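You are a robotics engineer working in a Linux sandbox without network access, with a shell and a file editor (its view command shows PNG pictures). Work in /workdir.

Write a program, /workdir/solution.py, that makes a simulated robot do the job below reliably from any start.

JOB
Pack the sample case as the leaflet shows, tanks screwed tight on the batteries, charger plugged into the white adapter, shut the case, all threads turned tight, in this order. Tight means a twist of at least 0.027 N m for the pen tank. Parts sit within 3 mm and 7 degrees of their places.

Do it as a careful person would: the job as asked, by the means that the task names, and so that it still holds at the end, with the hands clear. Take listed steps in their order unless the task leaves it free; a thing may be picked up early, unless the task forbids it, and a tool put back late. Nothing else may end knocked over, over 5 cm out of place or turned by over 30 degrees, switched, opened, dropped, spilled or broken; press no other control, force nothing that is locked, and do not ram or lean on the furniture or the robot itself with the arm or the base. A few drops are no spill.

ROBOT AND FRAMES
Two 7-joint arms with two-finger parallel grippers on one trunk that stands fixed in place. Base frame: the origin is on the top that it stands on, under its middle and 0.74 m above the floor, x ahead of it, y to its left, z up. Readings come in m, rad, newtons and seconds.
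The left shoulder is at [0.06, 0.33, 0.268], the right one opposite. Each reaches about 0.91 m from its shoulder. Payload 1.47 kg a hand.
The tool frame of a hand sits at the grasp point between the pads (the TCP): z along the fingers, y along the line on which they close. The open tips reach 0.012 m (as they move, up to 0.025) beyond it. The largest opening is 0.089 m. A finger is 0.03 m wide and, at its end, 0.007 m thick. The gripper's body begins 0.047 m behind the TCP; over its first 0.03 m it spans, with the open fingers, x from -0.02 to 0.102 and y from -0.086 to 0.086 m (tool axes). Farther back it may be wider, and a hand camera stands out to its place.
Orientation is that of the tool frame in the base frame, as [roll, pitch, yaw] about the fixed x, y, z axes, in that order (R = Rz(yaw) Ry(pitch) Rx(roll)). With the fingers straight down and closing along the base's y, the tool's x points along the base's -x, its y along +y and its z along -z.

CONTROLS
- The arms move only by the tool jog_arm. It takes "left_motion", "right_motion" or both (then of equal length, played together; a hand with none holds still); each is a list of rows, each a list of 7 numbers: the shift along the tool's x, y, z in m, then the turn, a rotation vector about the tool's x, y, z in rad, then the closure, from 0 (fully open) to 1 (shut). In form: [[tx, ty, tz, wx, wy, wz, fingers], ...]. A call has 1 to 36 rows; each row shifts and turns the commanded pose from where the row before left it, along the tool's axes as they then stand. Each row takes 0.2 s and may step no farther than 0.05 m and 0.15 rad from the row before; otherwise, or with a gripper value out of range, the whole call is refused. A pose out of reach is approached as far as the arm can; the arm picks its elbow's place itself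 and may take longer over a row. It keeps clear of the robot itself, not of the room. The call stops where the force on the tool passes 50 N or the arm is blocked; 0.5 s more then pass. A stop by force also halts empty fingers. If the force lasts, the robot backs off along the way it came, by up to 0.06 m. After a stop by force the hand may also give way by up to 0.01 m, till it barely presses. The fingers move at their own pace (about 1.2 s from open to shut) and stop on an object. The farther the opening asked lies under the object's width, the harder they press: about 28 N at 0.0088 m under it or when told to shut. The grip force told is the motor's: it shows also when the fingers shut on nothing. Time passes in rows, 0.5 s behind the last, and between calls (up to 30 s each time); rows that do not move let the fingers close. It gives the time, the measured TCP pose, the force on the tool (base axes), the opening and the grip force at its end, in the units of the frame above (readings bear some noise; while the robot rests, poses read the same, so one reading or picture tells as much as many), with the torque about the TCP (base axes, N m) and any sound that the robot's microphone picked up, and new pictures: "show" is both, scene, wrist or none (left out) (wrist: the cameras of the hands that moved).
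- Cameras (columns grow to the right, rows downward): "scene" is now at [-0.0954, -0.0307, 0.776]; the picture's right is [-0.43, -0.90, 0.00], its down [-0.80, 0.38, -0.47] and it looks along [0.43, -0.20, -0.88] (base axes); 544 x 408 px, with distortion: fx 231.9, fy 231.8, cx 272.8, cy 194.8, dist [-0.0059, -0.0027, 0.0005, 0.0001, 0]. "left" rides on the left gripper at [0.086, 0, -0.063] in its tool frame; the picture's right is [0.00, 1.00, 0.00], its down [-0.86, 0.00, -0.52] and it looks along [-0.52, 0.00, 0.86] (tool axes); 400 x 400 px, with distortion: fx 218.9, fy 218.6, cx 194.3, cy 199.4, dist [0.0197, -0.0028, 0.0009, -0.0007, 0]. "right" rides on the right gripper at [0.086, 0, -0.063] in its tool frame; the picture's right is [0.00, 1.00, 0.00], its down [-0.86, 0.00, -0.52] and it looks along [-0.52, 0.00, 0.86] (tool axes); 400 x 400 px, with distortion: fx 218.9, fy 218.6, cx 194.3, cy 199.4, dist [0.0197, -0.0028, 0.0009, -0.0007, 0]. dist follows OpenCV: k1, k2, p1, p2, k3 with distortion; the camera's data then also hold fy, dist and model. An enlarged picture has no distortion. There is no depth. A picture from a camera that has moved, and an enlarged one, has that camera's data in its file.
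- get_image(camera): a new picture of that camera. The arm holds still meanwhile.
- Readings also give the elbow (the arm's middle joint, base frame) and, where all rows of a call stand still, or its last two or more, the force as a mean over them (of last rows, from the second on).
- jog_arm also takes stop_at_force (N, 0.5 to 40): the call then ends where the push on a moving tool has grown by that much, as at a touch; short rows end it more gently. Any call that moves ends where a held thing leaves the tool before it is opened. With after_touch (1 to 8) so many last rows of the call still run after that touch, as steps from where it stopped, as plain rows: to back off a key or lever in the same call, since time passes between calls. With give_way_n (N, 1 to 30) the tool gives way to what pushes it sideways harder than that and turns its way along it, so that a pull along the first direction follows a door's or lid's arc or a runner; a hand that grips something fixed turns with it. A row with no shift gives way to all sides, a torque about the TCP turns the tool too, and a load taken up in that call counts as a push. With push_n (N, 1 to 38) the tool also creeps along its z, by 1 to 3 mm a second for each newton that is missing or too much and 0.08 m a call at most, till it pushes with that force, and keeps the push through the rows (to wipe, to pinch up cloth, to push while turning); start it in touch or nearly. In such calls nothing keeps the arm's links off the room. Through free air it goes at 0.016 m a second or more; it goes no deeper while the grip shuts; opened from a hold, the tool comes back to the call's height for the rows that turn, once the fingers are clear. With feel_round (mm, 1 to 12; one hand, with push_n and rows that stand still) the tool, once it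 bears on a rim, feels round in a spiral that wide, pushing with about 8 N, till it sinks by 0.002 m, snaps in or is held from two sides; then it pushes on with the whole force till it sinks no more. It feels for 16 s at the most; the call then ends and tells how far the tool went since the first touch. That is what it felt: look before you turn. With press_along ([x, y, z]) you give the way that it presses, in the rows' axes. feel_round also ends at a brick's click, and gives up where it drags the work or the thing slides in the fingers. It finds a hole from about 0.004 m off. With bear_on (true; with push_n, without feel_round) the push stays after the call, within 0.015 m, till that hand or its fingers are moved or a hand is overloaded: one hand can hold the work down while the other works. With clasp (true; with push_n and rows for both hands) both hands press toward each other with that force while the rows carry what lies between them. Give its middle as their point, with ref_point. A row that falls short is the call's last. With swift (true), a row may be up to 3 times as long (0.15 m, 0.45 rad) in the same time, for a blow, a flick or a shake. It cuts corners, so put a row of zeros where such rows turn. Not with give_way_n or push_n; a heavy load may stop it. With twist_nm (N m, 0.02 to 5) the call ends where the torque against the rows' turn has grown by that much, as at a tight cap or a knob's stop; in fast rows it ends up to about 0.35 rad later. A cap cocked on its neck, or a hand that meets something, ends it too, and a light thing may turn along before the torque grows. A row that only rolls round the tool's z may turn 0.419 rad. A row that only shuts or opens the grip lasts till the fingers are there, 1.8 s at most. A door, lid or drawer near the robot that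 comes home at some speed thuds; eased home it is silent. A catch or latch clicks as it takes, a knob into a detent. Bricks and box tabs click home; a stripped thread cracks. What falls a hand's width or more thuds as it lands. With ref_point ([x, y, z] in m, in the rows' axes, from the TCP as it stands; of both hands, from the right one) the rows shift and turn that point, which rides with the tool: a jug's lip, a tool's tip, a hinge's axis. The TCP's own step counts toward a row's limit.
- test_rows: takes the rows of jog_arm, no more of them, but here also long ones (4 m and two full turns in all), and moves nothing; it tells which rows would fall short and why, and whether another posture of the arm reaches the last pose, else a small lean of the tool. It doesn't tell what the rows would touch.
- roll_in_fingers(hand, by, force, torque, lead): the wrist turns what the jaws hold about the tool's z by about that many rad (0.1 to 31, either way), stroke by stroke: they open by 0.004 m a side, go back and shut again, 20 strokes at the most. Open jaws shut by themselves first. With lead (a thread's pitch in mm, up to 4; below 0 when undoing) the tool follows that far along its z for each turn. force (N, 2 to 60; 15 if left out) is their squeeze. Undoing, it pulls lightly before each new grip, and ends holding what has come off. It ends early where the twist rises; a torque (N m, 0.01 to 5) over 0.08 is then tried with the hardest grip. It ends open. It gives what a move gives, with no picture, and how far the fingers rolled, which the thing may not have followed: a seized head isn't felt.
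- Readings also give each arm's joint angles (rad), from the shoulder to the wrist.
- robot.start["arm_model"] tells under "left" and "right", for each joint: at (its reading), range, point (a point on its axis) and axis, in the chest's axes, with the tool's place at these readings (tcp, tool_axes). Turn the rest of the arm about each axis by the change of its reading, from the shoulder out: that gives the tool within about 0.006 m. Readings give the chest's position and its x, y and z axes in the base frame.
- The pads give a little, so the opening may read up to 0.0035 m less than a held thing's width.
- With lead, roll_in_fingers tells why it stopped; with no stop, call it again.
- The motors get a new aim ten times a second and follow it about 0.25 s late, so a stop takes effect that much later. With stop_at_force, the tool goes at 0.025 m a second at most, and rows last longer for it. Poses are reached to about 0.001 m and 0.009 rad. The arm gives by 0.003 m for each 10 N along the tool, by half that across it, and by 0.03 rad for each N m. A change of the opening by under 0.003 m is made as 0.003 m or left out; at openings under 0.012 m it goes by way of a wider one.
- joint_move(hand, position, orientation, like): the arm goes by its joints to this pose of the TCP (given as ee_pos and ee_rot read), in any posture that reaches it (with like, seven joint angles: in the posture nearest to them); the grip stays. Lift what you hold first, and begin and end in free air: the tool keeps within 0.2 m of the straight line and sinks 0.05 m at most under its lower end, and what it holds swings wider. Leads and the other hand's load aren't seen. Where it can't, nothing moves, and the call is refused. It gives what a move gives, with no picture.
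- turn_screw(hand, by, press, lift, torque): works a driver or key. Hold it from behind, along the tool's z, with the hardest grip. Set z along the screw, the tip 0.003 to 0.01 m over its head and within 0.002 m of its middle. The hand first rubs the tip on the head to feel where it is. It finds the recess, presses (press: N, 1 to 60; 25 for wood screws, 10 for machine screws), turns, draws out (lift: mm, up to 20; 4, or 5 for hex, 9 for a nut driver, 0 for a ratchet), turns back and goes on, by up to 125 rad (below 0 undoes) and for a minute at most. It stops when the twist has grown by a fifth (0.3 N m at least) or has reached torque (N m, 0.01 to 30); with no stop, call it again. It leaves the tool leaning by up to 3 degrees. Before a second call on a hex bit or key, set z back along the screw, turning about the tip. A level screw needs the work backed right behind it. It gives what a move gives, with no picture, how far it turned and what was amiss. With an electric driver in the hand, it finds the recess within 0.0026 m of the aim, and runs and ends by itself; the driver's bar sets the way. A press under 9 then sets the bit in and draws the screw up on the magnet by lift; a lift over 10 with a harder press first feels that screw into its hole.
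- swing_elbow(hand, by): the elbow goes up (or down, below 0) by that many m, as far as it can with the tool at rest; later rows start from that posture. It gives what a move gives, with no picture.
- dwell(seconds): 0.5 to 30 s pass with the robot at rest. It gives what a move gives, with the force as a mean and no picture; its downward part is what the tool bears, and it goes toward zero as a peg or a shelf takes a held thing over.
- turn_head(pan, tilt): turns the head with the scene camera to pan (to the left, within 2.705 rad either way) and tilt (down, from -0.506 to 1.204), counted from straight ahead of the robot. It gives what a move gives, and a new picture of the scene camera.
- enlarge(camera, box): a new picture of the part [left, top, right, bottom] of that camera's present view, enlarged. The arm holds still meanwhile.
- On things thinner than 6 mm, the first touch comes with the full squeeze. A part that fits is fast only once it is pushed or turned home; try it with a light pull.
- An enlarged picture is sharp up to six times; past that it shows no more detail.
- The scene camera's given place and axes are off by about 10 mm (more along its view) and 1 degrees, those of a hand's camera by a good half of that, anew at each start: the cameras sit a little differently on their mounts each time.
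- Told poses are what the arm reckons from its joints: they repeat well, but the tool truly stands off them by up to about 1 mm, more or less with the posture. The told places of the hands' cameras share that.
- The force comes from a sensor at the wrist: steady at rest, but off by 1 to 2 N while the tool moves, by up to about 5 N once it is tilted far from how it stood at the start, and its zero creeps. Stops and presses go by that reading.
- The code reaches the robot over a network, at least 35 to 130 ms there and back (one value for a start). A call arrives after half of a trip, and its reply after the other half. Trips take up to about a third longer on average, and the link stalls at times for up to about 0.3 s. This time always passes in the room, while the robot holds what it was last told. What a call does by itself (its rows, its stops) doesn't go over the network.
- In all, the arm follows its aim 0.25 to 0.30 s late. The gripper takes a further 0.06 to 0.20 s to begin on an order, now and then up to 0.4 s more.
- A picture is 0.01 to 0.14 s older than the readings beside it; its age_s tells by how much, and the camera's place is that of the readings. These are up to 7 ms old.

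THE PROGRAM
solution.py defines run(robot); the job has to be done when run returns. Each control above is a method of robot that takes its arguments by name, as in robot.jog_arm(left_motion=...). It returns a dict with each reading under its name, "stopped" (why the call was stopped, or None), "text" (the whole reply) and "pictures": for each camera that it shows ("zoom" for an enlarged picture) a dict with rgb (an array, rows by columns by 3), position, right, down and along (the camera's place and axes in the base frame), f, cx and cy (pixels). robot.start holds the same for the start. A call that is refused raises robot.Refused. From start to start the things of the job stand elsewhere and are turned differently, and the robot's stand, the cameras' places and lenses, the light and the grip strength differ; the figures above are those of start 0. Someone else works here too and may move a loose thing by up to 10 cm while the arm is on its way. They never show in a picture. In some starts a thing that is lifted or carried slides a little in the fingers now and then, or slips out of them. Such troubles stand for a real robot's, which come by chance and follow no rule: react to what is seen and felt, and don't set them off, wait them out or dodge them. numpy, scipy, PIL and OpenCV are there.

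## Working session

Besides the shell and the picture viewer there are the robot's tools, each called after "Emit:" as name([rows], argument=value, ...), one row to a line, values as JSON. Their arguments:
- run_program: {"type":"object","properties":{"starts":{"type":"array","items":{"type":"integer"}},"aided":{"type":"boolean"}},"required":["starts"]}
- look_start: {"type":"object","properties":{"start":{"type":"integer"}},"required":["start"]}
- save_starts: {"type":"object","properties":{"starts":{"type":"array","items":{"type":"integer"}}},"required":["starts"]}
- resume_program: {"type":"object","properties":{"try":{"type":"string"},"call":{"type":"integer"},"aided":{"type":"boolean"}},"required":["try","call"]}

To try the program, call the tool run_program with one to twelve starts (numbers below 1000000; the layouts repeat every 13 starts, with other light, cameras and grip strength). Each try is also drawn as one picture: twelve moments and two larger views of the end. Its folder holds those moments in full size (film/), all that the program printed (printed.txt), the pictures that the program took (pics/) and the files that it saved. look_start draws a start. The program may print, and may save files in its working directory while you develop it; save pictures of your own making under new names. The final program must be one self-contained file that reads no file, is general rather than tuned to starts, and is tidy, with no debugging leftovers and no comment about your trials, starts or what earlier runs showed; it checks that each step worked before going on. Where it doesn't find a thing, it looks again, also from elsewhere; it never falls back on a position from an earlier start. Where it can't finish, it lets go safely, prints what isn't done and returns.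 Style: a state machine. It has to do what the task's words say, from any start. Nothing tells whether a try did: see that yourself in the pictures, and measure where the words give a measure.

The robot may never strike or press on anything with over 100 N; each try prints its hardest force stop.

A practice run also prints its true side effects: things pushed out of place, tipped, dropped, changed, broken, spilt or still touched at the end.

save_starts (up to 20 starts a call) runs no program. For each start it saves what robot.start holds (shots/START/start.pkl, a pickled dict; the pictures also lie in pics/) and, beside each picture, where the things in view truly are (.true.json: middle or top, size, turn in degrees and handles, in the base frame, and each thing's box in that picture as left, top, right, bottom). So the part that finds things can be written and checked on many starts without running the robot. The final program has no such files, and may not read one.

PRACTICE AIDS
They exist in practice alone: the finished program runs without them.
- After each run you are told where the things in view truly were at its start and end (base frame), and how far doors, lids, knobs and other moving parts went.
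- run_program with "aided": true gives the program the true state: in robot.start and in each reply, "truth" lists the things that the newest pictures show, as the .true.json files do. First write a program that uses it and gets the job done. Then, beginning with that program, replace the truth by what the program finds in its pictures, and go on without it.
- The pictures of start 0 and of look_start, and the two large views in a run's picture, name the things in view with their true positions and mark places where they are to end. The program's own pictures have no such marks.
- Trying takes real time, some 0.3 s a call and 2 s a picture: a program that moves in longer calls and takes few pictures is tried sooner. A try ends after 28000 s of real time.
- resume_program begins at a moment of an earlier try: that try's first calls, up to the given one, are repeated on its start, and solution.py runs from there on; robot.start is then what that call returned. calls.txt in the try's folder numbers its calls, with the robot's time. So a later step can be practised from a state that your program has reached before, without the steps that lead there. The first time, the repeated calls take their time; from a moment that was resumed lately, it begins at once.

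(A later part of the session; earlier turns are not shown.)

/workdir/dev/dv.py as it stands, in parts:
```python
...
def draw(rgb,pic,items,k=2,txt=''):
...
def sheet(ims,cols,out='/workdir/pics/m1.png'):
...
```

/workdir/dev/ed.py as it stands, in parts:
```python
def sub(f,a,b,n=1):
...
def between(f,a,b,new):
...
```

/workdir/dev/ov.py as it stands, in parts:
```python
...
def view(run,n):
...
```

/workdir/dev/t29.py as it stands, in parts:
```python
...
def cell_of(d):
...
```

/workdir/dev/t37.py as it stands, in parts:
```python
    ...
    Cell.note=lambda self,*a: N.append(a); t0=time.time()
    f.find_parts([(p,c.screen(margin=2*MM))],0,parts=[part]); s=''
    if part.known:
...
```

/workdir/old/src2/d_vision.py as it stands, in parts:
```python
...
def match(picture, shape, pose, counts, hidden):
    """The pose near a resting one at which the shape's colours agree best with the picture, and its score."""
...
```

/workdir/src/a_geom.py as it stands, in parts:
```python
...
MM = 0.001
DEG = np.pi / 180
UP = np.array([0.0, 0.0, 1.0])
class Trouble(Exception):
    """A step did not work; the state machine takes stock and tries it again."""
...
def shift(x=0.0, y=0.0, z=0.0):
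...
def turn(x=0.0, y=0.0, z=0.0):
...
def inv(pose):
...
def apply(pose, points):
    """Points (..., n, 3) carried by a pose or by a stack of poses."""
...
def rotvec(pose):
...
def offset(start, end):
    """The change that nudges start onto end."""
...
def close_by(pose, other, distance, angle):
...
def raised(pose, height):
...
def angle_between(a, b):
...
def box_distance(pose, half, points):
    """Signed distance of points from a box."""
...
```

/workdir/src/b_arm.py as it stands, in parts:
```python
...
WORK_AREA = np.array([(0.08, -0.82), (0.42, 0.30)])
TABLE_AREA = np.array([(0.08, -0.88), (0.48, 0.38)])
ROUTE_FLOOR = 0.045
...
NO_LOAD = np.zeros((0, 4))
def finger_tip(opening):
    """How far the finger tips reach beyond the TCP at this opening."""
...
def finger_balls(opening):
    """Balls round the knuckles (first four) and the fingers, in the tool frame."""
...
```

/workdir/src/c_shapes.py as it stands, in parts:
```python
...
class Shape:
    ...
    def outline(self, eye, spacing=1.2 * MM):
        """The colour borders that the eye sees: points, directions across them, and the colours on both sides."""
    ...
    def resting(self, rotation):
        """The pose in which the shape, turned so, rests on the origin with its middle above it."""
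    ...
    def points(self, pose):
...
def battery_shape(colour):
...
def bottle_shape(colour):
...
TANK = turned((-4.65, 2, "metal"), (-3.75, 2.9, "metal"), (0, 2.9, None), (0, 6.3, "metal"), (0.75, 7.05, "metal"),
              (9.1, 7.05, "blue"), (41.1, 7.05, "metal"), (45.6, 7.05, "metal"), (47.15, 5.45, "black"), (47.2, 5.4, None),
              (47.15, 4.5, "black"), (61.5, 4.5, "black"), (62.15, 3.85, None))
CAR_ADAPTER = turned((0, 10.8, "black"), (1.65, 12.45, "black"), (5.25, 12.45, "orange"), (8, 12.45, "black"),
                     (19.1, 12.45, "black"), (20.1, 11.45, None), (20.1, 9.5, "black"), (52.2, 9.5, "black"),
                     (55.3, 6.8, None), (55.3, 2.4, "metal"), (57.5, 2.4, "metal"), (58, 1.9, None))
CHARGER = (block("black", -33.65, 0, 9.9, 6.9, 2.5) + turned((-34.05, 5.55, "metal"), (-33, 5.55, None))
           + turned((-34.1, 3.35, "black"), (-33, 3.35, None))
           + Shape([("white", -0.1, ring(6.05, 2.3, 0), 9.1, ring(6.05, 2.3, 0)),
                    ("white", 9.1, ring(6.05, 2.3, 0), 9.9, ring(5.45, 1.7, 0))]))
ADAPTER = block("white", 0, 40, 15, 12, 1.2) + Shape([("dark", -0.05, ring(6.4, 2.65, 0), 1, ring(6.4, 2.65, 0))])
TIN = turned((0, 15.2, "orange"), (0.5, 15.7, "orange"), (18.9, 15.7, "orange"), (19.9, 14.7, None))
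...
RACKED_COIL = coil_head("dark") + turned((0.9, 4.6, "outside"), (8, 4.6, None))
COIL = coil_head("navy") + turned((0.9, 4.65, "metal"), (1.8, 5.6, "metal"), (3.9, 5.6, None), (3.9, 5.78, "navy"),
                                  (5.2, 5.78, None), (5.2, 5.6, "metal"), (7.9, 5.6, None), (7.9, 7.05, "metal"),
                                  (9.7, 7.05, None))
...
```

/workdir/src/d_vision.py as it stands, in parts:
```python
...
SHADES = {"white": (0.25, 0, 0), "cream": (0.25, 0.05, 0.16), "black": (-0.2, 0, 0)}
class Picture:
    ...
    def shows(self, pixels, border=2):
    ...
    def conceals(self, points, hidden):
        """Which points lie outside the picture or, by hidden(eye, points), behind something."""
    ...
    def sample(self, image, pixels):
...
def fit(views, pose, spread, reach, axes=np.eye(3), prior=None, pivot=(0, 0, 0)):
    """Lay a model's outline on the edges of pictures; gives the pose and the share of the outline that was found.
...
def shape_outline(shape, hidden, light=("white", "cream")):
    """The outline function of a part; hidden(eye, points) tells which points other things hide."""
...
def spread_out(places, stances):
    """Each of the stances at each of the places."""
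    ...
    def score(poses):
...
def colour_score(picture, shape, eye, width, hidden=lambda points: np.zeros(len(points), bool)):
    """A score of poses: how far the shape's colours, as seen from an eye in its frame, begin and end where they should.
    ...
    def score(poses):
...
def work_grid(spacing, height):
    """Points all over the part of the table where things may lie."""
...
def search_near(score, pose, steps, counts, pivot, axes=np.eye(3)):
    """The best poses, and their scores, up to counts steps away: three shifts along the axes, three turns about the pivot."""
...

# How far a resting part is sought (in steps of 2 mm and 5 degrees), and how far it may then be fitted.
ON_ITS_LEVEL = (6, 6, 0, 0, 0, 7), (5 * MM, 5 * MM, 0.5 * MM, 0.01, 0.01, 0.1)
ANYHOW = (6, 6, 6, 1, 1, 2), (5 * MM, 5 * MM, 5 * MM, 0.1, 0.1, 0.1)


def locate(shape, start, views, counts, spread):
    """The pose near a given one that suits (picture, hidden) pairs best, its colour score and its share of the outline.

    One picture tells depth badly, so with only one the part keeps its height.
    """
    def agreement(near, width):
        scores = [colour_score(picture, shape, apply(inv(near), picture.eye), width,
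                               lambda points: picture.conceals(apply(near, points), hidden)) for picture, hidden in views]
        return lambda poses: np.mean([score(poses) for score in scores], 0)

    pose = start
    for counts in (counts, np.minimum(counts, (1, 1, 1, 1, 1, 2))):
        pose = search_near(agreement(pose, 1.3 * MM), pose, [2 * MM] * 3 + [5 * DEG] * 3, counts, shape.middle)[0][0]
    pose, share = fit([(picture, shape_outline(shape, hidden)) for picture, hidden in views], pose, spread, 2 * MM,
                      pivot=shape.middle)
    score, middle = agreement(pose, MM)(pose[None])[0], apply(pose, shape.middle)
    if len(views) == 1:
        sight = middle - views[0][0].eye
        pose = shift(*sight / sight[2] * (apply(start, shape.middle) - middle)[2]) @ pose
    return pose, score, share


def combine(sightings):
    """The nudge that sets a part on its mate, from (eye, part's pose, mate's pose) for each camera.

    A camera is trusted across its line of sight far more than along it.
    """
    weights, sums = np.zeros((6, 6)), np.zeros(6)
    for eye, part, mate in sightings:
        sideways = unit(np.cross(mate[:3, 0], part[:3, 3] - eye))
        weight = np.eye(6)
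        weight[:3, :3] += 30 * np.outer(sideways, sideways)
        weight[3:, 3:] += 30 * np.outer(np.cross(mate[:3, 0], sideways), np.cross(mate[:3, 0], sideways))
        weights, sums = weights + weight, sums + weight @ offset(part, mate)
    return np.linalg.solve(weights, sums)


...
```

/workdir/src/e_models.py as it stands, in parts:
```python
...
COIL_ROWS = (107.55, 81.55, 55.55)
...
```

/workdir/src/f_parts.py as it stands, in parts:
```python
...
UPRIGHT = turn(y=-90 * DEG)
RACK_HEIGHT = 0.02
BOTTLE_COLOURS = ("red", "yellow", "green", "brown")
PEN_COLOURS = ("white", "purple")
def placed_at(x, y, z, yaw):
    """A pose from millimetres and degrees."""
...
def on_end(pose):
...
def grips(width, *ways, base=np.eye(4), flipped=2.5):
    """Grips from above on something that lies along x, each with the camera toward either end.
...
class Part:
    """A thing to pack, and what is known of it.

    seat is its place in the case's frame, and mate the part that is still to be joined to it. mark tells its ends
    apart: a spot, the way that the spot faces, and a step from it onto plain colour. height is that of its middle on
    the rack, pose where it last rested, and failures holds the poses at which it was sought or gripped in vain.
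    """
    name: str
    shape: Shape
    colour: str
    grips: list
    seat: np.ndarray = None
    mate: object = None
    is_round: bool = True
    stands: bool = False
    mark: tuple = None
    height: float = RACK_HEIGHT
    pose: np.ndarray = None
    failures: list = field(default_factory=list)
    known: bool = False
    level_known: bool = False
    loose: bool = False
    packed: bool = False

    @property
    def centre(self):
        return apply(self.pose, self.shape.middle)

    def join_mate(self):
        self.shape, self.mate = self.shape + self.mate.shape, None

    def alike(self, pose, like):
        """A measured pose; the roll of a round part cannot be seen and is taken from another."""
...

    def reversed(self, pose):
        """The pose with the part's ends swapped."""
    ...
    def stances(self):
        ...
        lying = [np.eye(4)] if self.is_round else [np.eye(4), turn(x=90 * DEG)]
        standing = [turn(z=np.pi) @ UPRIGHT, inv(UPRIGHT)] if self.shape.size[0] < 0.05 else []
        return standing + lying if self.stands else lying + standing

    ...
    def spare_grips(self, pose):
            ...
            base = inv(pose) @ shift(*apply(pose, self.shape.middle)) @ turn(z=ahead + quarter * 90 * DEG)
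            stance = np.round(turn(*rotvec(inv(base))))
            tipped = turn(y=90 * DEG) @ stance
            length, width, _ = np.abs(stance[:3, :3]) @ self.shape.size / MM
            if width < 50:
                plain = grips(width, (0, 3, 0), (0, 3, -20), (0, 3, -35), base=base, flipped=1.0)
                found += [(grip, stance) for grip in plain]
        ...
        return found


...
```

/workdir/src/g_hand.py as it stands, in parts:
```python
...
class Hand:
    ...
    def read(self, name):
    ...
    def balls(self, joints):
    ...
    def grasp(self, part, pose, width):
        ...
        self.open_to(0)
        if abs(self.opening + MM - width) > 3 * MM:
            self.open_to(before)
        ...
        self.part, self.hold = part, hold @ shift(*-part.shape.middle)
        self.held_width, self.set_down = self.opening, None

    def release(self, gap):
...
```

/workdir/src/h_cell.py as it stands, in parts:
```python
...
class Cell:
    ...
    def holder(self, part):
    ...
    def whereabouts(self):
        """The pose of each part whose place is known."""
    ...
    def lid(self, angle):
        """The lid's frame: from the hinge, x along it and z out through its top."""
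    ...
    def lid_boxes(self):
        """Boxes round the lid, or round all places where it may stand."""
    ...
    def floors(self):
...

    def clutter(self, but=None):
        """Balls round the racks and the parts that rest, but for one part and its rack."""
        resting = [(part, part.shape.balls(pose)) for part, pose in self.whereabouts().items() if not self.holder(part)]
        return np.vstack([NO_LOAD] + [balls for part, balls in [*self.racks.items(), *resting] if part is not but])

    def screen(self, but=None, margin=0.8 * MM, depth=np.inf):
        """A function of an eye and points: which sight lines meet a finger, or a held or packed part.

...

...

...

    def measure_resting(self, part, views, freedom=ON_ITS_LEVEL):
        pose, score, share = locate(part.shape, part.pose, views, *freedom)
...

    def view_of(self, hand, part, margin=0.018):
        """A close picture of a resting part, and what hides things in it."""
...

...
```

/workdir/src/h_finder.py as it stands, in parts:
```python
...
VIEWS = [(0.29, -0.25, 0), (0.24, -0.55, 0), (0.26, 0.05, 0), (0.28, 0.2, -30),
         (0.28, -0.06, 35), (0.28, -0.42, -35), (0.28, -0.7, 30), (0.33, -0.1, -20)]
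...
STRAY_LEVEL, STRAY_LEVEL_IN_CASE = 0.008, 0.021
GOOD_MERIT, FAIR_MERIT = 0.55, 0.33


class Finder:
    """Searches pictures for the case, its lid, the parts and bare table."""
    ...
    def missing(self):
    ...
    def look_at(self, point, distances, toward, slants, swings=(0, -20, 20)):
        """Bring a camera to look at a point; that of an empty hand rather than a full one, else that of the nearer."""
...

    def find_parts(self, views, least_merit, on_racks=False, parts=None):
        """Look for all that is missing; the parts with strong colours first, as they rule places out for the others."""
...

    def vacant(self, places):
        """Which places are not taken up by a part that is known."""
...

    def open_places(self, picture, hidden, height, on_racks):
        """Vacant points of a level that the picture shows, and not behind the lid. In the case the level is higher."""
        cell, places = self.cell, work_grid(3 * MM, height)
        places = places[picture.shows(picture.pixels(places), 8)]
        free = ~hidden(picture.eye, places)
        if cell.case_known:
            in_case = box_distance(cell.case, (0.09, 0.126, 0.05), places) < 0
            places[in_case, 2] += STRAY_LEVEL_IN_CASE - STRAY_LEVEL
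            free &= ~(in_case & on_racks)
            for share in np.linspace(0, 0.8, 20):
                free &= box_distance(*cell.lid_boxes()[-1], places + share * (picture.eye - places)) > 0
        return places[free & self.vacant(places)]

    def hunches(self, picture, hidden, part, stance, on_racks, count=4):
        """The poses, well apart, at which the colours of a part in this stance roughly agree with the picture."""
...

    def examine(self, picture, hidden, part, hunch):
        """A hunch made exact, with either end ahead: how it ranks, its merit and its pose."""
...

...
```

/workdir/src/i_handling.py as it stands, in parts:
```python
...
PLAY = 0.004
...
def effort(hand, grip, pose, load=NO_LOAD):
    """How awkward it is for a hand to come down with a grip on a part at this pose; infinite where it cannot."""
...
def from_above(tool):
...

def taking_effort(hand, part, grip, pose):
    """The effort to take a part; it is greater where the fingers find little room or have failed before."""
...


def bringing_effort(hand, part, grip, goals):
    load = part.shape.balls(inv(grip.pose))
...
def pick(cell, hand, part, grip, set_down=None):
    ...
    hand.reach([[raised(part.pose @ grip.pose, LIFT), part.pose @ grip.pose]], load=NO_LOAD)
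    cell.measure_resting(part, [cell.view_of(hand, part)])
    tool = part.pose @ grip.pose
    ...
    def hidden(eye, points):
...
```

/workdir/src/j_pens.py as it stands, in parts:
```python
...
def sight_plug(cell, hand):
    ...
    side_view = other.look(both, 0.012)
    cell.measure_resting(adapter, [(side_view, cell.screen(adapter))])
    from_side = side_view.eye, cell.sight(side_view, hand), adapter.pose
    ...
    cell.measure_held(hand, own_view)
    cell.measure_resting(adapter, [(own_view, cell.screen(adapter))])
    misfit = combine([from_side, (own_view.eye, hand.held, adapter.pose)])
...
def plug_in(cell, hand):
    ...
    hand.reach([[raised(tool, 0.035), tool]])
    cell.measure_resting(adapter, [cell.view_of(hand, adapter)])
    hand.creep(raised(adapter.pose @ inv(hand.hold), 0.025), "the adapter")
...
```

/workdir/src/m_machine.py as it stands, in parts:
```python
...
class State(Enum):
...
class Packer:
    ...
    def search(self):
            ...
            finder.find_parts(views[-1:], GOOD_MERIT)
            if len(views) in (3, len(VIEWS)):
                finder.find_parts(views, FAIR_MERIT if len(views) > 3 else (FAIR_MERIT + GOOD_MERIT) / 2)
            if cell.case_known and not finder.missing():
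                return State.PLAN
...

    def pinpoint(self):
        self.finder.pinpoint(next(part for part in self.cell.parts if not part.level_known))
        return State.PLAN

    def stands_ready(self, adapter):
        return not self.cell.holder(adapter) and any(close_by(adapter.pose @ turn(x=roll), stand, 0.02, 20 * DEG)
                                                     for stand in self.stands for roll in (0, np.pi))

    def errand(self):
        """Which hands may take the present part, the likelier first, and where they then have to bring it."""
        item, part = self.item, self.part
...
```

```bash
cd /workdir; cat dev/ed.py; cp -r src old/src_036; python3 - <<'E'
import sys; sys.path.insert(0,'dev')
exec(open('dev/ed.py').read())
import re
def rep(f,a,b):
    s=open('src/'+f).read(); assert s.count(a)==1,(f,a,s.count(a)); open('src/'+f,'w').write(s.replace(a,b))
def span(f,a,b,new):
    s=open('src/'+f).read(); i=s.index(a); j=s.index(b,i) if b else len(s); open('src/'+f,'w').write(s[:i]+new+s[j:])
span('d_vision.py','# How far a resting part is sought','def combine(','''# How far a resting part is sought (in steps of 2 mm and 5 degrees), and how far it may then be fitted.
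ON_ITS_LEVEL = (6, 6, 0, 0, 0, 7), (5 * MM, 5 * MM, 0.5 * MM, 0.01, 0.01, 0.1)
ANYHOW = (2, 2, 2, 3, 3, 2), (5 * MM, 5 * MM, 5 * MM, 0.1, 0.1, 0.1)


def agreement(shape, near, views, width):
    """The colour score of poses near a given one, over (picture, hidden) pairs."""
    scores = [colour_score(picture, shape, apply(inv(near), picture.eye), width,
                           lambda points: picture.conceals(apply(near, points), hidden)) for picture, hidden in views]
    return lambda poses: np.mean([score(poses) for score in scores], 0)


def locate(shape, start, views, counts, spread):
    """The pose near a given one that suits the views best, and its merit: how far colours and outline agree there.

    One picture tells depth badly, so with only one the part keeps its height.
    """
    pose, steps = start, [2 * MM] * 3 + [5 * DEG] * 3
    for counts in (counts, np.minimum(counts, (1, 1, 1, 1, 1, 2))):
        pose = search_near(agreement(shape, pose, views, 1.3 * MM), pose, steps, counts, shape.middle)[0][0]
    pose, share = fit([(picture, shape_outline(shape, hidden)) for picture, hidden in views], pose, spread, 2 * MM,
                      pivot=shape.middle)
    merit, middle = agreement(shape, pose, views, MM)(pose[None])[0] * np.sqrt(share), apply(pose, shape.middle)
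    if len(views) == 1:
        sight = middle - views[0][0].eye
        pose = shift(*sight / sight[2] * (apply(start, shape.middle) - middle)[2]) @ pose
    return pose, merit


''')
span('h_cell.py','    def measure_resting(','    def view_of(','''    def measure_resting(self, part, view):
        pose, merit = locate(part.shape, part.pose, [view], *ON_ITS_LEVEL)
        self.note("resting", part.name, merit, offset(part.pose @ shift(*part.shape.middle), part.alike(pose, part.pose) @ shift(*part.shape.middle)) * [1e3, 1e3, 1e3, 57, 57, 57])
        part.known = merit > FAIR_MERIT
        if not part.known:
            raise Trouble(f"the {part.name} is not where it was")
        part.pose = part.alike(pose, part.pose)

''')
rep('i_handling.py','cell.measure_resting(part, [cell.view_of(hand, part)])','cell.measure_resting(part, cell.view_of(hand, part))')
rep('j_pens.py','[(side_view, cell.screen(adapter))]','(side_view, cell.screen(adapter))')
rep('j_pens.py','[(own_view, cell.screen(adapter))]','(own_view, cell.screen(adapter))')
rep('j_pens.py','[cell.view_of(hand, adapter)]','cell.view_of(hand, adapter)')
rep('h_finder.py','GOOD_MERIT, FAIR_MERIT = 0.55, 0.33\n','')
rep('d_vision.py','# How far a resting part is sought','GOOD_MERIT, FAIR_MERIT, SLIGHT_MERIT = 0.55, 0.33, 0.12\n# How far a resting part is sought')
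span('h_finder.py','    def find_parts(','    def vacant(','''    def find_parts(self, views, least_merit, on_racks=False):
        """Look for all that is missing; the parts with strong colours first, as they rule places out for the others."""
        for part in sorted(self.missing(), key=lambda part: (part.colour in SHADES, -part.shape.size[0])):
            stances = [raised(part.stances()[0], part.height) @ shift(*-part.shape.middle)]
            if not on_racks:
                part.shape = COIL if part.shape is RACKED_COIL else part.shape
                stances = [part.shape.resting(stance) for stance in part.stances()]
            found = [candidate for view in views for stance in stances
                     for hunch in self.hunches(*view, part, stance, on_racks)
                     for candidate in self.examine([view], part, hunch, ON_ITS_LEVEL)]
            self.cell.note("find", part.name, np.array(sorted([f[1] for f in found])[::-1][:5]))
            _, merit, pose = max(found, key=lambda candidate: candidate[0], default=(0, 0, None))
            if merit > least_merit:
                part.pose, part.known, part.level_known, part.on_rack = pose, True, on_racks, on_racks
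                if on_racks:
                    self.cell.racks[part] = part.rack()

''')
span('h_finder.py','    def open_places(','    def hunches(','''    def open_places(self, picture, hidden, height, on_racks):
        """Vacant points at a height over the rough level of the ground that the picture shows, and not behind the lid."""
        cell, places = self.cell, work_grid(3 * MM, height + (0 if on_racks else STRAY_LEVEL))
        places = places[picture.shows(picture.pixels(places), 8)]
        free = ~hidden(picture.eye, places)
        if cell.case_known:
            in_case = box_distance(cell.case, (0.09, 0.126, 0.05), places) < 0
            places[in_case, 2] += STRAY_LEVEL_IN_CASE - STRAY_LEVEL
            free &= ~(in_case & on_racks)
            for share in np.linspace(0, 0.8, 20):
                free &= box_distance(*cell.lid_boxes()[-1], places + share * (picture.eye - places)) > 0
        return places[free & self.vacant(places)]

''')
span('h_finder.py','    def examine(',None,'''    def examine(self, views, part, hunch, freedom):
        """A hunch made exact, with either end ahead: how it ranks, its merit and its pose."""
        for start in (hunch,) if on_end(hunch) and len(views) == 1 else (hunch, part.reversed(hunch)):
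            pose, merit = locate(part.shape, start, views, *freedom)
            middle = apply(pose, part.shape.middle)
            if len(views) == 1:
                concealed = views[0][0].conceals(part.shape.points(pose), views[0][1]).mean()
                doubts = sum(np.linalg.norm(spot - middle) < 0.035 for spot in part.doubts)
                merit = merit * min(1.2 - concealed, 1) * 0.5 ** doubts
            if self.vacant(middle[None])[0]:
                marked = max(mark_contrast(picture, part, pose) for picture, _ in views)
                yield merit + 0.3 * marked, merit, part.alike(pose, start)

    def pinpoint(self, part):
        """Two close views, one slanting and one steep, tell how a stray part lies. Should they not, the spot is doubted."""
        swings, views = (0, -45, 45, -90, 90, -135, 135), []
        part.doubts.append(part.centre)
        try:
            for slants in ((40, 32), (3, 10, 18)):
                hand = self.look_at(part.centre, (0.18, 0.24, 0.32), 0.0, slants, swings)
                views.append(self.cell.view_of(hand, part, 0.03))
        finally:
            part.known = False
        found = [candidate for hunch in self.deep_hunches(views, part) for candidate in self.examine(views, part, hunch, ANYHOW)]
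        _, merit, pose = max(found, key=lambda candidate: candidate[0], default=(0, 0, None))
        self.cell.note("pinpoint", np.array(sorted([f[1] for f in found])[::-1][:4]), merit, *([] if pose is None else [apply(pose, part.shape.middle) / MM, pose[:3, 0]]))
        if merit < (FAIR_MERIT + GOOD_MERIT) / 2:
            raise Trouble(f"the {part.name} is not made out where it seemed to be")
        part.pose, part.known, part.level_known = pose, True, True
        part.doubts.pop()

    def deep_hunches(self, views, part, count=4):
        """The likeliest of the hunches in the last view, however the part leans, each at the depth that suits all views."""
        (picture, hidden), shape, ranked = views[-1], part.shape, []
        rolls = (0,) if part.is_round else (0, 45, 90, 135)
        leanings = [turn(y=pitch * DEG) @ turn(x=roll * DEG) for pitch in (0, 25, -25, 55, -55) for roll in rolls]
        for leaning in leanings + [UPRIGHT, inv(UPRIGHT)]:
            for hunch in self.hunches(picture, hidden, part, shape.resting(leaning), False, 2):
                sight = apply(hunch, shape.middle) - picture.eye
                poses = spread_out(np.outer(np.arange(-18, 25, 3) * MM, sight / sight[2]), [hunch])
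                values = agreement(shape, hunch, views, 2.5 * MM)(poses)
                ranked.append((values.max(), poses[values.argmax()]))
        return [pose for _, pose in sorted(ranked, key=lambda entry: -entry[0])[:count]]


def mark_contrast(picture, part, pose):
    """How plainly a part's mark shows, from 0 to 1; where it faces away, nothing speaks for it or against it."""
    if part.mark is None:
        return 0.0
    spot, facing, step = map(np.array, part.mark)
    if angle_between(facing, apply(inv(pose), picture.eye) - spot) > 78 * DEG:
        return 0.25
    cross = [spot + share * way for share in np.linspace(-0.3, 0.3, 9) for way in (step, np.cross(facing, step))]
    pixels = picture.pixels(apply(pose, [spot - step, spot + step] + cross))
    likeness = picture.sample(picture.likeness(part.colour), pixels[None])[0]
    return np.clip(likeness[:2].mean() - np.percentile(likeness[2:], 20), 0, 1)


''')
# parts
span('f_parts.py','    seat is its place in the case','    @property\n    def centre','''    seat is its place in the case's frame, and mate the part that is still to be joined to it. mark tells its ends
    apart: a spot, the way that the spot faces, and a step from it onto plain colour. height is that of its middle on
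    the rack, and cradles tells where along x (mm) the rack bears it. pose is where it last rested, doubts holds the
    spots at which it was sought in vain, and failures the tool poses at which it was not gripped.
    """
    name: str
    shape: Shape
    colour: str
    grips: list
    seat: np.ndarray = None
    mate: object = None
    is_round: bool = True
    stands: bool = False
    mark: tuple = None
    height: float = RACK_HEIGHT
    cradles: tuple = ()
    pose: np.ndarray = None
    doubts: list = field(default_factory=list)
    failures: list = field(default_factory=list)
    known: bool = False
    level_known: bool = False
    on_rack: bool = False
    loose: bool = False
    packed: bool = False

''')
rep('f_parts.py','''    def join_mate(self):''','''    def rack(self):
        """Balls round the cradles and their posts, or round the bar that a coil stands in."""
        if self.shape is RACKED_COIL:
            return np.array([(*self.centre[:2], 0.004, 0.016)])
        beside = self.shape.size[1] / 2 + 0.002
        spots = [(x * MM, y, z) for x in self.cradles for y in np.linspace(-beside, beside, 5) for z in (-0.011, -0.005)]
        return np.c_[apply(self.pose, np.reshape(spots, (-1, 3))), np.full(len(spots), 0.003)]

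    def join_mate(self):''')
rep('f_parts.py','if self.shape.size[0] < 0.05 else []','if self.shape.size[0] < 0.08 else []')
rep('f_parts.py','            stance = np.round(turn(*rotvec(inv(base))))\n','            stance = max(SQUARE_TURNS, key=lambda square: np.trace(square @ base))\n')
rep('f_parts.py','(0, 3, -20), (0, 3, -35), base','(0, 3, -20), (0, 3, -35), (10, 3, -42), base')
rep('f_parts.py','RACK_HEIGHT = 0.02\n','SQUARE_TURNS = [turn(*vector) for vector in Rotation.create_group("O").as_rotvec()]\nRACK_HEIGHT = 0.02\n')
E
grep -n "trace" src/f_parts.py; grep -n "" src/f_parts.py | sed -n 118,145p
```

```text
def sub(f,a,b,n=1):
    f='/workdir/'+f; s=open(f).read(); assert s.count(a)>=1,(f,a); open(f,'w').write(s.replace(a,b) if n==0 else s.replace(a,b,n))
def between(f,a,b,new):
    f='/workdir/'+f; s=open(f).read(); i=s.index(a); j=s.index(b,i+1) if b else len(s); open(f,'w').write(s[:i]+new+s[j:])
110:            stance = max(SQUARE_TURNS, key=lambda square: np.trace(square @ base))
118:                found += [(grip, tipped) for grip in grips(width, *leaning, base=base, flipped=np.inf)]
119:        return found
120:
121:
122:def make_parts():
123:    """The parts in the leaflet's order. The seats of pens and bottles are set once their tags have been read."""
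124:    battery = grips(14, (-15.5, 6, -25), (-14, 7, -35), (-33.5, 4.5, 25), (-34, 6, 35))
125:    tank = grips(14, (27.5, 6, -25), (27.5, 6, -15), (10.5, 5, 20), flipped=np.inf)
126:    bottle = grips(19, (28.5, 5, -30), (29.5, 6, -35), (28, 4, -25), (30.5, 6, -45))
127:    adapter = Part("white adapter", ADAPTER, "white", grips(30, (18, 0, -55), (18, 0, -60), flipped=np.inf), is_round=False,
128:                   mark=((0, 0, 0), (-1, 0, 0), (0, 0, 0.007)))
129:    parts = [Part(f"{colour} battery", battery_shape(colour), colour, battery, mate=Part(f"tank {number}", TANK, "blue", tank),
130:                  mark=((-0.016, 0, 0.007), UP, (0.006, 0, 0))) for number, colour in enumerate(PEN_COLOURS, 1)]
131:    parts += [Part("car adapter", CAR_ADAPTER, "black", grips(19.6, (45.5, 5, -25), (46.5, 5, -35)),
132:                   placed_at(27.55, 109.55, 1.7, -90)),
133:              Part("charger", CHARGER, "black", grips(20, (-9, 4, -45), (-10, 4, -52), flipped=np.inf),
134:                   placed_at(-34.5, 57.6, 0.6, 180), adapter, is_round=False)]
135:    parts += [Part(f"{colour} bottle", bottle_shape(colour), colour, bottle) for colour in BOTTLE_COLOURS]
136:    parts += [Part("tin", TIN, "orange", grips(31.4, (6, 0, -40), (6, 0, -33), (6, 0, -48), (6, 0, -56), base=shift(0.0095) @ inv(UPRIGHT)),
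137:                   placed_at(-50.5, 100.6, -6.7, 180) @ UPRIGHT, stands=True, height=0.014)]
138:    parts += [Part(f"coil {number}", RACKED_COIL, "white", grips(13, (0, 0, 0), base=shift(0.011) @ inv(UPRIGHT), flipped=0),
139:                   placed_at(63.5, y, -7.7, 90) @ UPRIGHT, stands=True, height=0.0204) for number, y in enumerate(COIL_ROWS, 1)]
140:    return parts
141:
142:
```

```bash
cd /workdir; python3 - <<'E'
exec(open('dev/ed.py').read())
between('src/f_parts.py','def make_parts():',None,'''def make_pen(number, colour):
    tank_grips = grips(14, (27.5, 6, -25), (27.5, 6, -15), (10.5, 5, 20), flipped=np.inf)
    tank = Part(f"tank {number}", TANK, "blue", tank_grips, cradles=(5, 42))
    battery_grips = grips(14, (-15.5, 6, -25), (-14, 7, -35), (-33.5, 4.5, 25), (-34, 6, 35))
    return Part(f"{colour} battery", battery_shape(colour), colour, battery_grips, mate=tank,
                mark=((-0.016, 0, 0.007), UP, (0.006, 0, 0)), cradles=(-73, -11))


def make_parts():
    """The parts in the leaflet's order. The seats of pens and bottles are set once their tags have been read."""
    car = Part("car adapter", CAR_ADAPTER, "black", grips(19.6, (45.5, 5, -25), (46.5, 5, -35)),
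               placed_at(27.55, 109.55, 1.7, -90), cradles=(10, 48))
    adapter = Part("white adapter", ADAPTER, "white", grips(30, (18, 0, -55), (18, 0, -60), flipped=np.inf),
                   is_round=False, mark=((0, 0, 0), (-1, 0, 0), (0, 0, 0.007)), cradles=(8, 32))
    charger = Part("charger", CHARGER, "black", grips(20, (-9, 4, -45), (-10, 4, -52), flipped=np.inf),
                   placed_at(-34.5, 57.6, 0.6, 180), adapter, is_round=False, cradles=(-29, -4))
    bottle_grips = grips(19, (28.5, 5, -30), (29.5, 6, -35), (28, 4, -25), (30.5, 6, -45))
    bottles = [Part(f"{colour} bottle", bottle_shape(colour), colour, bottle_grips, cradles=(7, 52))
               for colour in BOTTLE_COLOURS]
    tin_grips = grips(31.4, (6, 0, -40), (6, 0, -33), (6, 0, -48), (6, 0, -56), base=shift(0.0095) @ inv(UPRIGHT))
    tin = Part("tin", TIN, "orange", tin_grips, placed_at(-50.5, 100.6, -6.7, 180) @ UPRIGHT, stands=True,
               mark=((0.0199, 0, 0), (1, 0, 0), (0, 0.013, 0)), height=0.014)
    coil_grips = grips(13, (0, 0, 0), base=shift(0.011) @ inv(UPRIGHT), flipped=0)
    coils = [Part(f"coil {number}", RACKED_COIL, "white", coil_grips, placed_at(63.5, y, -7.7, 90) @ UPRIGHT,
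                  stands=True, height=0.0204) for number, y in enumerate(COIL_ROWS, 1)]
    return [make_pen(*pen) for pen in enumerate(PEN_COLOURS, 1)] + [car, charger, *bottles, tin, *coils]


''')
between('src/h_cell.py','    def clutter(','    def screen(','''    def clutter(self, but=None):
        """Balls round the racks and the parts that rest, but for one part and the rack that it lies on."""
        racks = [balls for part, balls in self.racks.items() if not (part is but and part.on_rack)]
        return np.vstack([NO_LOAD] + racks + [part.shape.balls(pose) for part, pose in self.whereabouts().items()
                                              if part is not but and not self.holder(part)])

''')
sub('src/g_hand.py','        self.held_width, self.set_down = self.opening, None\n','        self.held_width, self.set_down, part.on_rack = self.opening, None, False\n')
E
cat > dev/t38.py <<'E'
# rack overlay: t38.py RUN surveyview emptyviews...
exec(open('/workdir/dev/t29.py').read())
run=sys.argv[1]; d0,_=view(run,int(sys.argv[2])); c=cell_of(d0); B=np.vstack([p.rack() for p in c.parts if p.known]); ims=[]
for n in map(int,sys.argv[3:]):
    d,p=view(run,n); ims.append(draw(d['shot']['rgb'],p,[(B[:,:3],(255,0,0))],float(os.environ.get('K',1)),str(n)))
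sheet(ims,2)
E
python3 dev/t38.py 036_start52 12 107 117; python3 -c "
from PIL import Image; print(Image.open('/workdir/pics/m1.png').size)"
```

```text
(1556, 779)
```

View /workdir/pics/m1.png

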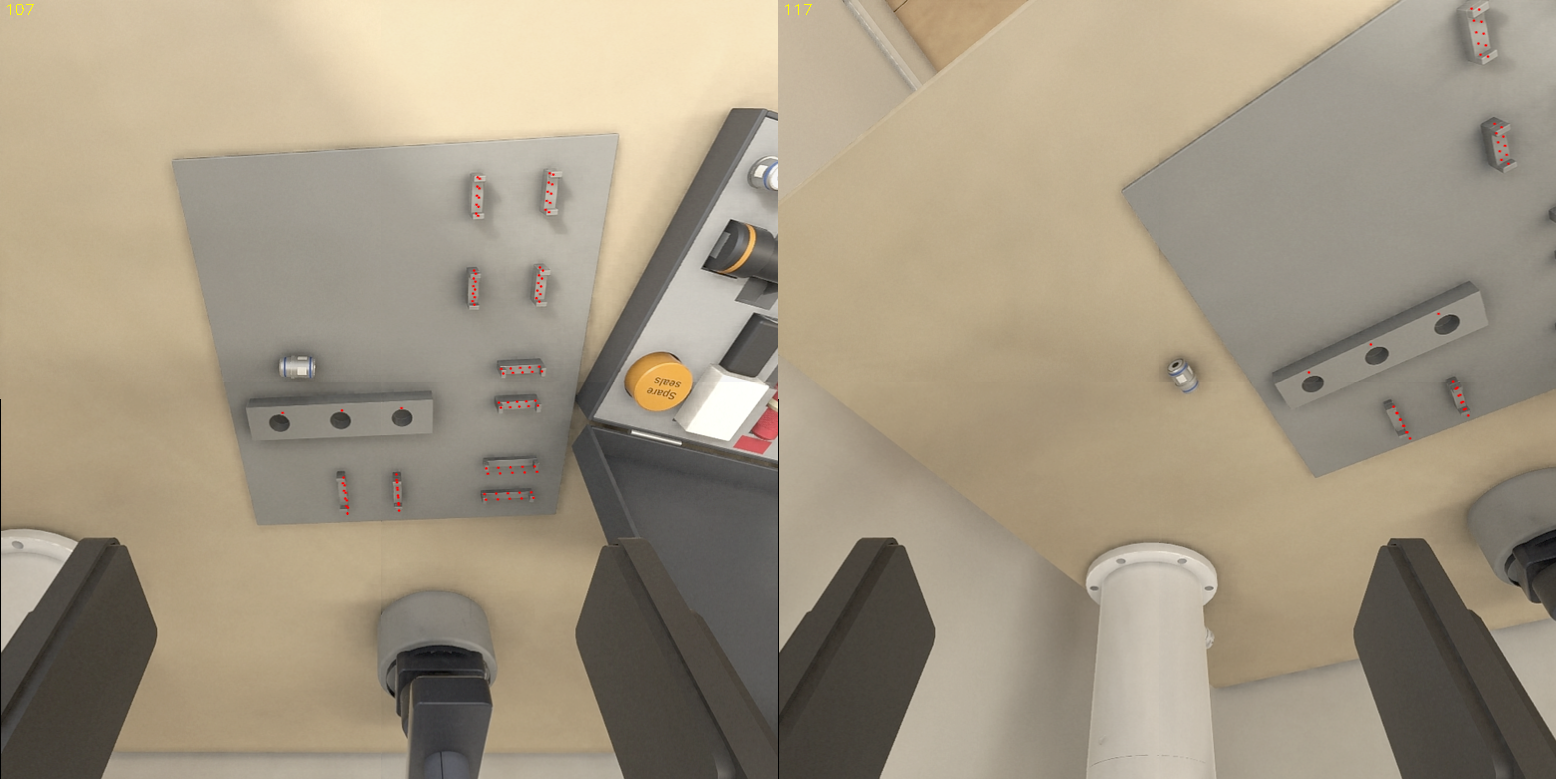

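```bash
cd /workdir; python3 - <<'E'
exec(open('dev/ed.py').read())
sub('src/f_parts.py','cradles=(8, 32)','cradles=(4.5, 33.5)')
sub('src/g_hand.py','        if abs(self.opening + MM - width) > 3 * MM:','        if not -3.5 * MM < self.opening - width < 1.5 * MM:')
between('src/i_handling.py','def taking_effort(','def bringing_effort(','''def squeeze(cell, part, tool, width):
    """How far the fingers would cut into other things as they shut on a part."""
    clutter, fingers = cell.clutter(part), finger_balls(width + 2 * PLAY)
    centres, rounding = apply(tool, fingers[:, :3]), 3 * MM
    plates = [tool @ shift(0, side * (width / 2 + 0.0055), finger_tip(width) - 0.015) for side in (1, -1)]
    gaps = [box_distance(plate, np.array([0.016, 0.0055, 0.015]) - rounding, clutter[:, :3]) - rounding - clutter[:, 3]
            for plate in plates]
    gaps += [box_distance(*box, centres) - fingers[:, 3] for box in cell.floors()]
    return -np.concatenate(gaps).min(initial=0)


def taking_effort(hand, part, grip, pose):
    """The effort to take a part; it is greater where the fingers find little room or have failed before."""
    tool = pose @ grip.pose
    if not from_above(tool):
        return np.inf
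    failures = sum(close_by(tool, failure, 0.012, 15 * DEG) for failure in part.failures)
    return effort(hand, grip, pose) + (squeeze(hand.cell, part, tool, grip.width) / (1.5 * MM)) ** 2 + 4 * failures


''')
between('src/m_machine.py','            if len(views) in (3, len(VIEWS)):','            if cell.case_known and not','''            if len(views) in (3, len(VIEWS)):
                finder.find_parts(views, FAIR_MERIT if len(views) == 3 else SLIGHT_MERIT)
''')
between('src/m_machine.py','    def pinpoint(self):','    def stands_ready(','''    def pinpoint(self):
        """Find how a stray part lies; it may have fallen right into its pocket."""
        part = next(part for part in self.cell.parts if not part.level_known)
        self.finder.pinpoint(part)
        if part in self.cell.items and not (part.mate or part.loose):
            seat = part.alike(self.cell.case @ part.seat, part.pose)
            part.packed = any(close_by(part.pose @ turn(x=roll), seat, 2.5 * MM, 4 * DEG) for roll in (0, np.pi))
        return State.PLAN

''')
E
cat > dev/t39.py <<'E'
# pinpoint on saved pairs: t39.py RUN [starts]
exec(open('/workdir/dev/t29.py').read())
import re
ims=[]
for dirn in sorted(glob.glob(f'/workdir/runs/{sys.argv[1]}*')):
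    run=dirn.split('/')[-1]
    if len(sys.argv)>2 and run[-2:] not in sys.argv[2:]: continue
    name=None; seen=[]
    for line in open(dirn+'/log.txt'):
        if line.startswith('PINPOINT'): name=1
        m=re.match(r'\s+v(\d+) (?:find (.*?) \[|pinpoint of (.*?) \[)',line)
        if name and m:
            n,name=int(m[1]),m[2] or m[3]; d1,p1=view(run,n-1); d,p=view(run,n); c1=cell_of(d1); c=cell_of(d); c.case_known=True; c.lid_angle=98*DEG; f=Finder(c)
            part=next(q for q in c.parts if q.name==name); name=None
            if part.shape is RACKED_COIL: part.shape=COIL
            for cc in(c,c1):
                for q in cc.parts:
                    if q.name==part.name: q.known=False
                    if q.packed: q.pose=cc.case@q.seat
            V=[(p1,c1.screen()),(p,c.screen())]; t0=time.time()
            F=[k for h in f.deep_hunches(V,part) for k in f.examine(V,part,h,ANYHOW)]; F.sort(key=lambda k:-k[0]); s=''
            if F:
                T=F[0][2]; mid=apply(T,part.shape.middle); t=min(d['truth'],key=lambda t:np.linalg.norm(t['centre']-mid))
                s=((mid-t['centre'])*1e3).round(1),T[:3,0].round(2),t['name'][:9],t.get('tilt')
                for dd,pp in((d1,p1),(d,p)): ims.append(draw(dd['shot']['rgb'],pp,[(apply(T,part.shape.outline(apply(inv(T),pp.eye),2*MM)[0]),(255,0,0))],.5,f'{run[-2:]} {n} {F[0][1]:.2f}'))
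            print(run[-2:],n,part.name,np.array([k[:2] for k in F[:3]]).round(2).tolist(),*s,'%.0fs'%(time.time()-t0),flush=True)
sheet(ims,8,os.environ.get('O','/workdir/pics/m1.png'))
E
(python3 dev/t39.py 036 52 53 54 > /tmp/a.txt 2>&1 &  O=/workdir/pics/m2.png python3 dev/t39.py 036 55 56 57 > /tmp/b.txt 2>&1; wait); cat /tmp/a.txt /tmp/b.txt
```

```text
52 38 purple battery [[0.76, 0.76], [0.21, 0.07], [0.21, 0.2]] [ 4.4 30.9 -0.3] [0.13 0.99 0.  ] purple pe 90 13s
52 56 charger [[0.92, 0.92], [0.92, 0.92], [0.91, 0.91]] [-0.3 -0.4  0.1] [ 1.    0.01 -0.01] plug-in c 90 10s
52 83 brown bottle [[0.69, 0.69], [0.68, 0.68], [0.68, 0.68]] [ 0.2 -0.7 -0.7] [ 0.25 -0.97 -0.01] tobacco s 90 16s
52 109 coil 3 [[0.63, 0.63], [0.63, 0.63], [0.59, 0.59]] [-0.2 -0.2  0.5] [-0.03 -1.   -0.03] spare coi 93 5s
52 113 coil 3 [[0.61, 0.61], [0.61, 0.61], [0.56, 0.56]] [-0.3 -0.3  0.6] [-0.03 -1.   -0.04] spare coi 93 5s
52 121 coil 3 [[0.7, 0.7], [0.69, 0.69], [0.54, 0.54]] [ 0.  -0.2  1.2] [ 1.    0.03 -0.1 ] spare coi 93 5s
53 29 tank 2 [[0.84, 0.84], [0.84, 0.84], [0.84, 0.84]] [ 0.1  0.3 -0.2] [-0.22  0.98 -0.  ] pen tank 90 7s
53 56 charger [[0.69, 0.69], [0.67, 0.67], [0.66, 0.66]] [-0.8  0.1  0. ] [-0.86 -0.16  0.48] plug-in c 117 10s
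53 67 charger [[0.27, 0.27], [0.24, 0.24], [0.18, 0.18]] [110.  -28.1 -14.1] [0.19 0.01 0.98] menthol s 90 10s
53 77 charger [[0.67, 0.67], [0.65, 0.65], [0.64, 0.64]] [-0.6  0.5 -0. ] [-0.86 -0.15  0.48] plug-in c 117 10s
53 84 charger [[0.81, 0.81], [0.79, 0.79], [0.49, 0.49]] [ 0.1 -0.1 -0.2] [ 0.97 -0.24  0.  ] plug-in c 90 10s
53 137 red bottle [[0.9, 0.9], [0.53, 0.53], [0.52, 0.52]] [ 1.2 -0.1  1.4] [-0.95  0.02 -0.3 ] cherry sa 107 12s
55 31 tank 2 [[0.79, 0.79], [0.78, 0.78], [0.46, 0.46]] [0.3 0.9 0.8] [0.07 0.98 0.2 ] pen tank 79 8s
55 54 white adapter [[1.18, 0.88], [1.17, 0.87], [1.0, 0.92]] [0.1 0.5 0.5] [-0.99  0.12 -0.04] white mai 90 12s
55 73 yellow bottle [[0.86, 0.86], [0.85, 0.85], [0.49, 0.49]] [-0.4 -0.4 -1. ] [-0.99  0.12  0.01] vanilla s 90 15s
55 77 yellow bottle [[0.88, 0.88], [0.88, 0.88], [0.87, 0.87]] [-0.2  0.5 -0.6] [-0.99  0.14  0.01] vanilla s 90 15s
55 100 tin [[0.89, 0.82], [0.86, 0.82], [0.85, 0.78]] [ 0.1 -0.4  0.1] [-0.06  0.02 -1.  ] seal tin 0 5s
55 110 tin [[0.88, 0.81], [0.88, 0.8], [0.85, 0.75]] [ 0.1 -0.1  0. ] [-0.05  0.02 -1.  ] seal tin 0 5s
56 29 tank 2 [[0.86, 0.86], [0.85, 0.85], [0.85, 0.85]] [-0.4 -0.1 -0.1] [ 0.16  0.99 -0.01] pen tank 90 7s
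56 33 tank 2 [[0.86, 0.86], [0.86, 0.86], [0.85, 0.85]] [-0.7  0.4 -0.3] [ 0.15  0.99 -0.  ] pen tank 90 7s
56 37 tank 2 [[0.86, 0.86], [0.86, 0.86], [0.85, 0.85]] [-0.7  0.5 -0.3] [ 0.15  0.99 -0.01] pen tank 90 7s
56 41 tank 2 [[0.86, 0.86], [0.86, 0.86], [0.86, 0.86]] [-0.6 -0.2 -0.7] [ 0.15  0.99 -0.  ] pen tank 90 7s
56 47 tank 2 [[0.85, 0.85], [0.84, 0.84], [0.84, 0.84]] [-1.4  0.2 -0.3] [ 0.15  0.99 -0.01] pen tank 90 7s
56 53 tank 2 [[0.8, 0.8], [0.8, 0.8], [0.8, 0.8]] [-0.7 -0.1  0.8] [ 0.15  0.99 -0.01] pen tank 90 7s
57 20 white battery [[0.98, 0.86], [0.91, 0.86], [0.84, 0.8]] [0.6 0.5 0.9] [0.04 1.   0.  ] white pen 90 7s
57 73 charger [[0.22, 0.22], [0.16, 0.16], [0.15, 0.15]] [-73.8 -21.   48.8] [-0.7   0.17  0.69] purple pe 90 15s
57 83 charger [[0.3, 0.3], [0.18, 0.18], [0.16, 0.16]] [17.5 20.5  4.1] [0.99 0.06 0.15] car adapt 90 13s
57 109 charger [[0.29, 0.29], [0.25, 0.25], [0.25, 0.25]] [-9.  -6.6 25.5] [ 0.07 -0.97  0.23] white pen 90 12s
```

```bash
cd /workdir; python3 - <<'E'
exec(open('dev/ed.py').read())
between('src/h_finder.py','    cross = [spot + share',None,'''    cross = np.array([spot + share * way for share in np.linspace(-0.3, 0.3, 9) for way in (step, np.cross(facing, step))])
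    mark, *sides = picture.sample(picture.tones, picture.pixels(apply(pose, [cross, cross - step, cross + step]))).mean(2)
    contrast = np.abs(np.clip(mark, np.min(sides, 0), np.max(sides, 0)) - mark)
    return min(np.percentile(contrast, 80) / 0.25, 1)


''')
sub('src/f_parts.py','(0, 0.013, 0))','(0, 0.0105, 0))')
sub('src/b_arm.py','(0.48, 0.38)])','(0.54, 0.38)])')
sub('dev/t37.py',',0,parts=[part])',',0)')
E
cat dev/t34.py; python3 dev/t39.py 036 55 57 | grep -E "tin|white"; python3 dev/t37.py 036_start57 charger 56 57 58 59 60 61;  python3 dev/t37.py 036_start54 purple_battery 35 36 37 38 39 40 41 42; grep -A12 "DROP purple" runs/036_start54/log.txt | cut -c1-100
```

```text
exec(open('/workdir/dev/ov.py').read())
ims=[]; run=sys.argv[1]; VS=[int(x) for x in os.environ.get('VS','7,8,9').split(',')]
for s in map(int,sys.argv[2:]):
    Rb.start=L(f'/workdir/shots/{s%13}/start.pkl'); m=Packer(Rb); c=m.cell; f=m.finder; N=[]; Cell.note=lambda self,*a: N.append(a); vs=[]; t0=time.time()
    for n in VS:
        d,p=view(f'{run}_start{s}',n)
        for k,(tool,op,name,hold) in d['hands'].items():
            c.readings[k+'_ee_pos']=tool[:3,3]; c.readings[k+'_ee_rot']=Rotation.from_matrix(tool[:3,:3]).as_euler('xyz'); c.readings[k+'_grip_width']=op
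        if not c.case_known: f.find_case(p)
        h=c.screen(margin=2*MM); f.note_bare(p,h); vs.append((p,h))
    f.find_parts(vs,GOOD_MERIT,os.environ.get('ANY') is None); o=truth(s); out=''; mer={a[1]:a[2] for a in N if a[0]=='find'}
    for p in c.parts:
        if not p.known: out+=' %s:MISSING%s'%(p.name,mer[p.name][:1]); continue
        T=min((o[b]@T for n,(b,T) in BOARD.items() if n==p.name or n[:4]==p.name[:4] and n[:4] in('tank','coil')),key=lambda T:np.linalg.norm(T[:3,3]-p.pose[:3,3]))
        e=np.linalg.norm(apply(T,p.shape.middle)-p.centre)*1e3; a=angle_between(T[:3,0],p.pose[:3,0])/DEG
        out+=' %s %.2f'%(p.name[:2],mer[p.name][0])+('(%.0fmm %.0f°)'%(e,a) if e>4 or a>5 else '')+('/%.2f'%mer[p.name][1] if p.name[:2] in('ca','ch') else '')
    print(s,[a[1:3] for a in N if a[0]=='tags'][0] if os.environ.get('T') else '',out,'%.0fs'%(time.time()-t0),flush=True)
    im=np.repeat(f.bare.reshape(-1,80).T[::-1,::-1,None],3,2).astype(np.uint8)*160; ad=c.items[3].mate
    for r in f.resting_places(ad,inv(UPRIGHT),PLUGGING_SPOT,(0,),10): im[79-int(round((r[0,3]-.08)/.005)),im.shape[1]-1-int(round((r[1,3]+.88)/.005))]=(255,0,0)
    ims.append(cv2.resize(im,None,fx=2,fy=2,interpolation=0))
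sheet(ims,2,os.environ.get('O','/workdir/pics/m1.png'))
55 54 white adapter [[1.18, 0.88], [1.17, 0.87], [1.0, 0.92]] [0.1 0.5 0.5] [-0.99  0.12 -0.04] white mai 90 11s
55 100 tin [[0.97, 0.78], [0.92, 0.82], [0.89, 0.82]] [ 0.7 -0.3  1.5] [-0.04  0.01  1.  ] seal tin 0 5s
55 110 tin [[0.95, 0.75], [0.91, 0.77], [0.88, 0.81]] [0.8 0.  1.7] [-0.07 -0.03  1.  ] seal tin 0 5s
57 20 white battery [[1.01, 0.86], [0.89, 0.86], [0.8, 0.8]] [0.6 0.5 0.9] [0.04 1.   0.  ] white pen 90 7s
57 109 charger [[0.29, 0.29], [0.25, 0.25], [0.25, 0.25]] [-9.  -6.6 25.5] [ 0.07 -0.97  0.23] white pen 90 13s
56 [0.9  0.26 0.22 0.21 0.2 ] [0.299 0.011 0.045] [-0.01 -0.01 -1.  ] white mains adapter [0.297, 0.011, 0.024] -158.0 0 4.5s
57 [0.94 0.28 0.24 0.21 0.2 ] [0.299 0.011 0.045] [-0.01 -0.   -1.  ] white mains adapter [0.297, 0.011, 0.024] -158.0 0 4.9s
58 [0.53 0.26 0.23 0.2  0.18] [0.301 0.009 0.045] [ 0.    0.01 -1.  ] white mains adapter [0.297, 0.011, 0.024] -158.0 0 4.6s
59 [0.8  0.29 0.29 0.23 0.22] [0.3   0.013 0.045] [-0.01 -0.01 -1.  ] white mains adapter [0.297, 0.011, 0.024] -158.0 0 4.3s
60 [0.25 0.23 0.22 0.22 0.2 ] [ 0.156 -0.513  0.02 ] [-0.58  0.82 -0.  ] menthol sample bottle [0.182, -0.499, 0.02] -108.0 90 4.4s
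61 [0.3  0.26 0.19 0.19 0.16] [ 0.346 -0.26   0.058] [ 0. -0.  1.] pen tank [0.332, -0.281, 0.025] 4.0 90 4.6s
35 [0.35 0.29 0.27 0.21 0.21] [ 0.497 -0.036  0.015] [0.19 0.98 0.  ] purple pen battery [0.495, -0.044, 0.007] -11.0 90 0.9s
36 [0.3  0.25 0.1  0.07] [ 0.492 -0.043  0.015] [-0.19 -0.98 -0.01] purple pen battery [0.495, -0.044, 0.007] -11.0 90 0.7s
37 [] 0.4s
38 [] 0.4s
39 [] 0.4s
40 [] 0.4s
41 [] 0.4s
42 [] 0.3s
DROP purple battery  right [ 0.34 -0.07  0.08] in case [-0.03  0.17  0.05]
  TROUBLE the purple battery slipped out of the right hand [call 196]
RECOVER purple battery [call 196, t 323, real 560]
SEARCH purple battery [call 196, t 323, real 560]
    v35 find purple battery []
    v36 find purple battery []
    v37 find purple battery []
    v37 find purple battery []
    v38 find purple battery []
    v39 find purple battery []
    v40 find purple battery []
    v41 find purple battery []
    v42 find purple battery []
```

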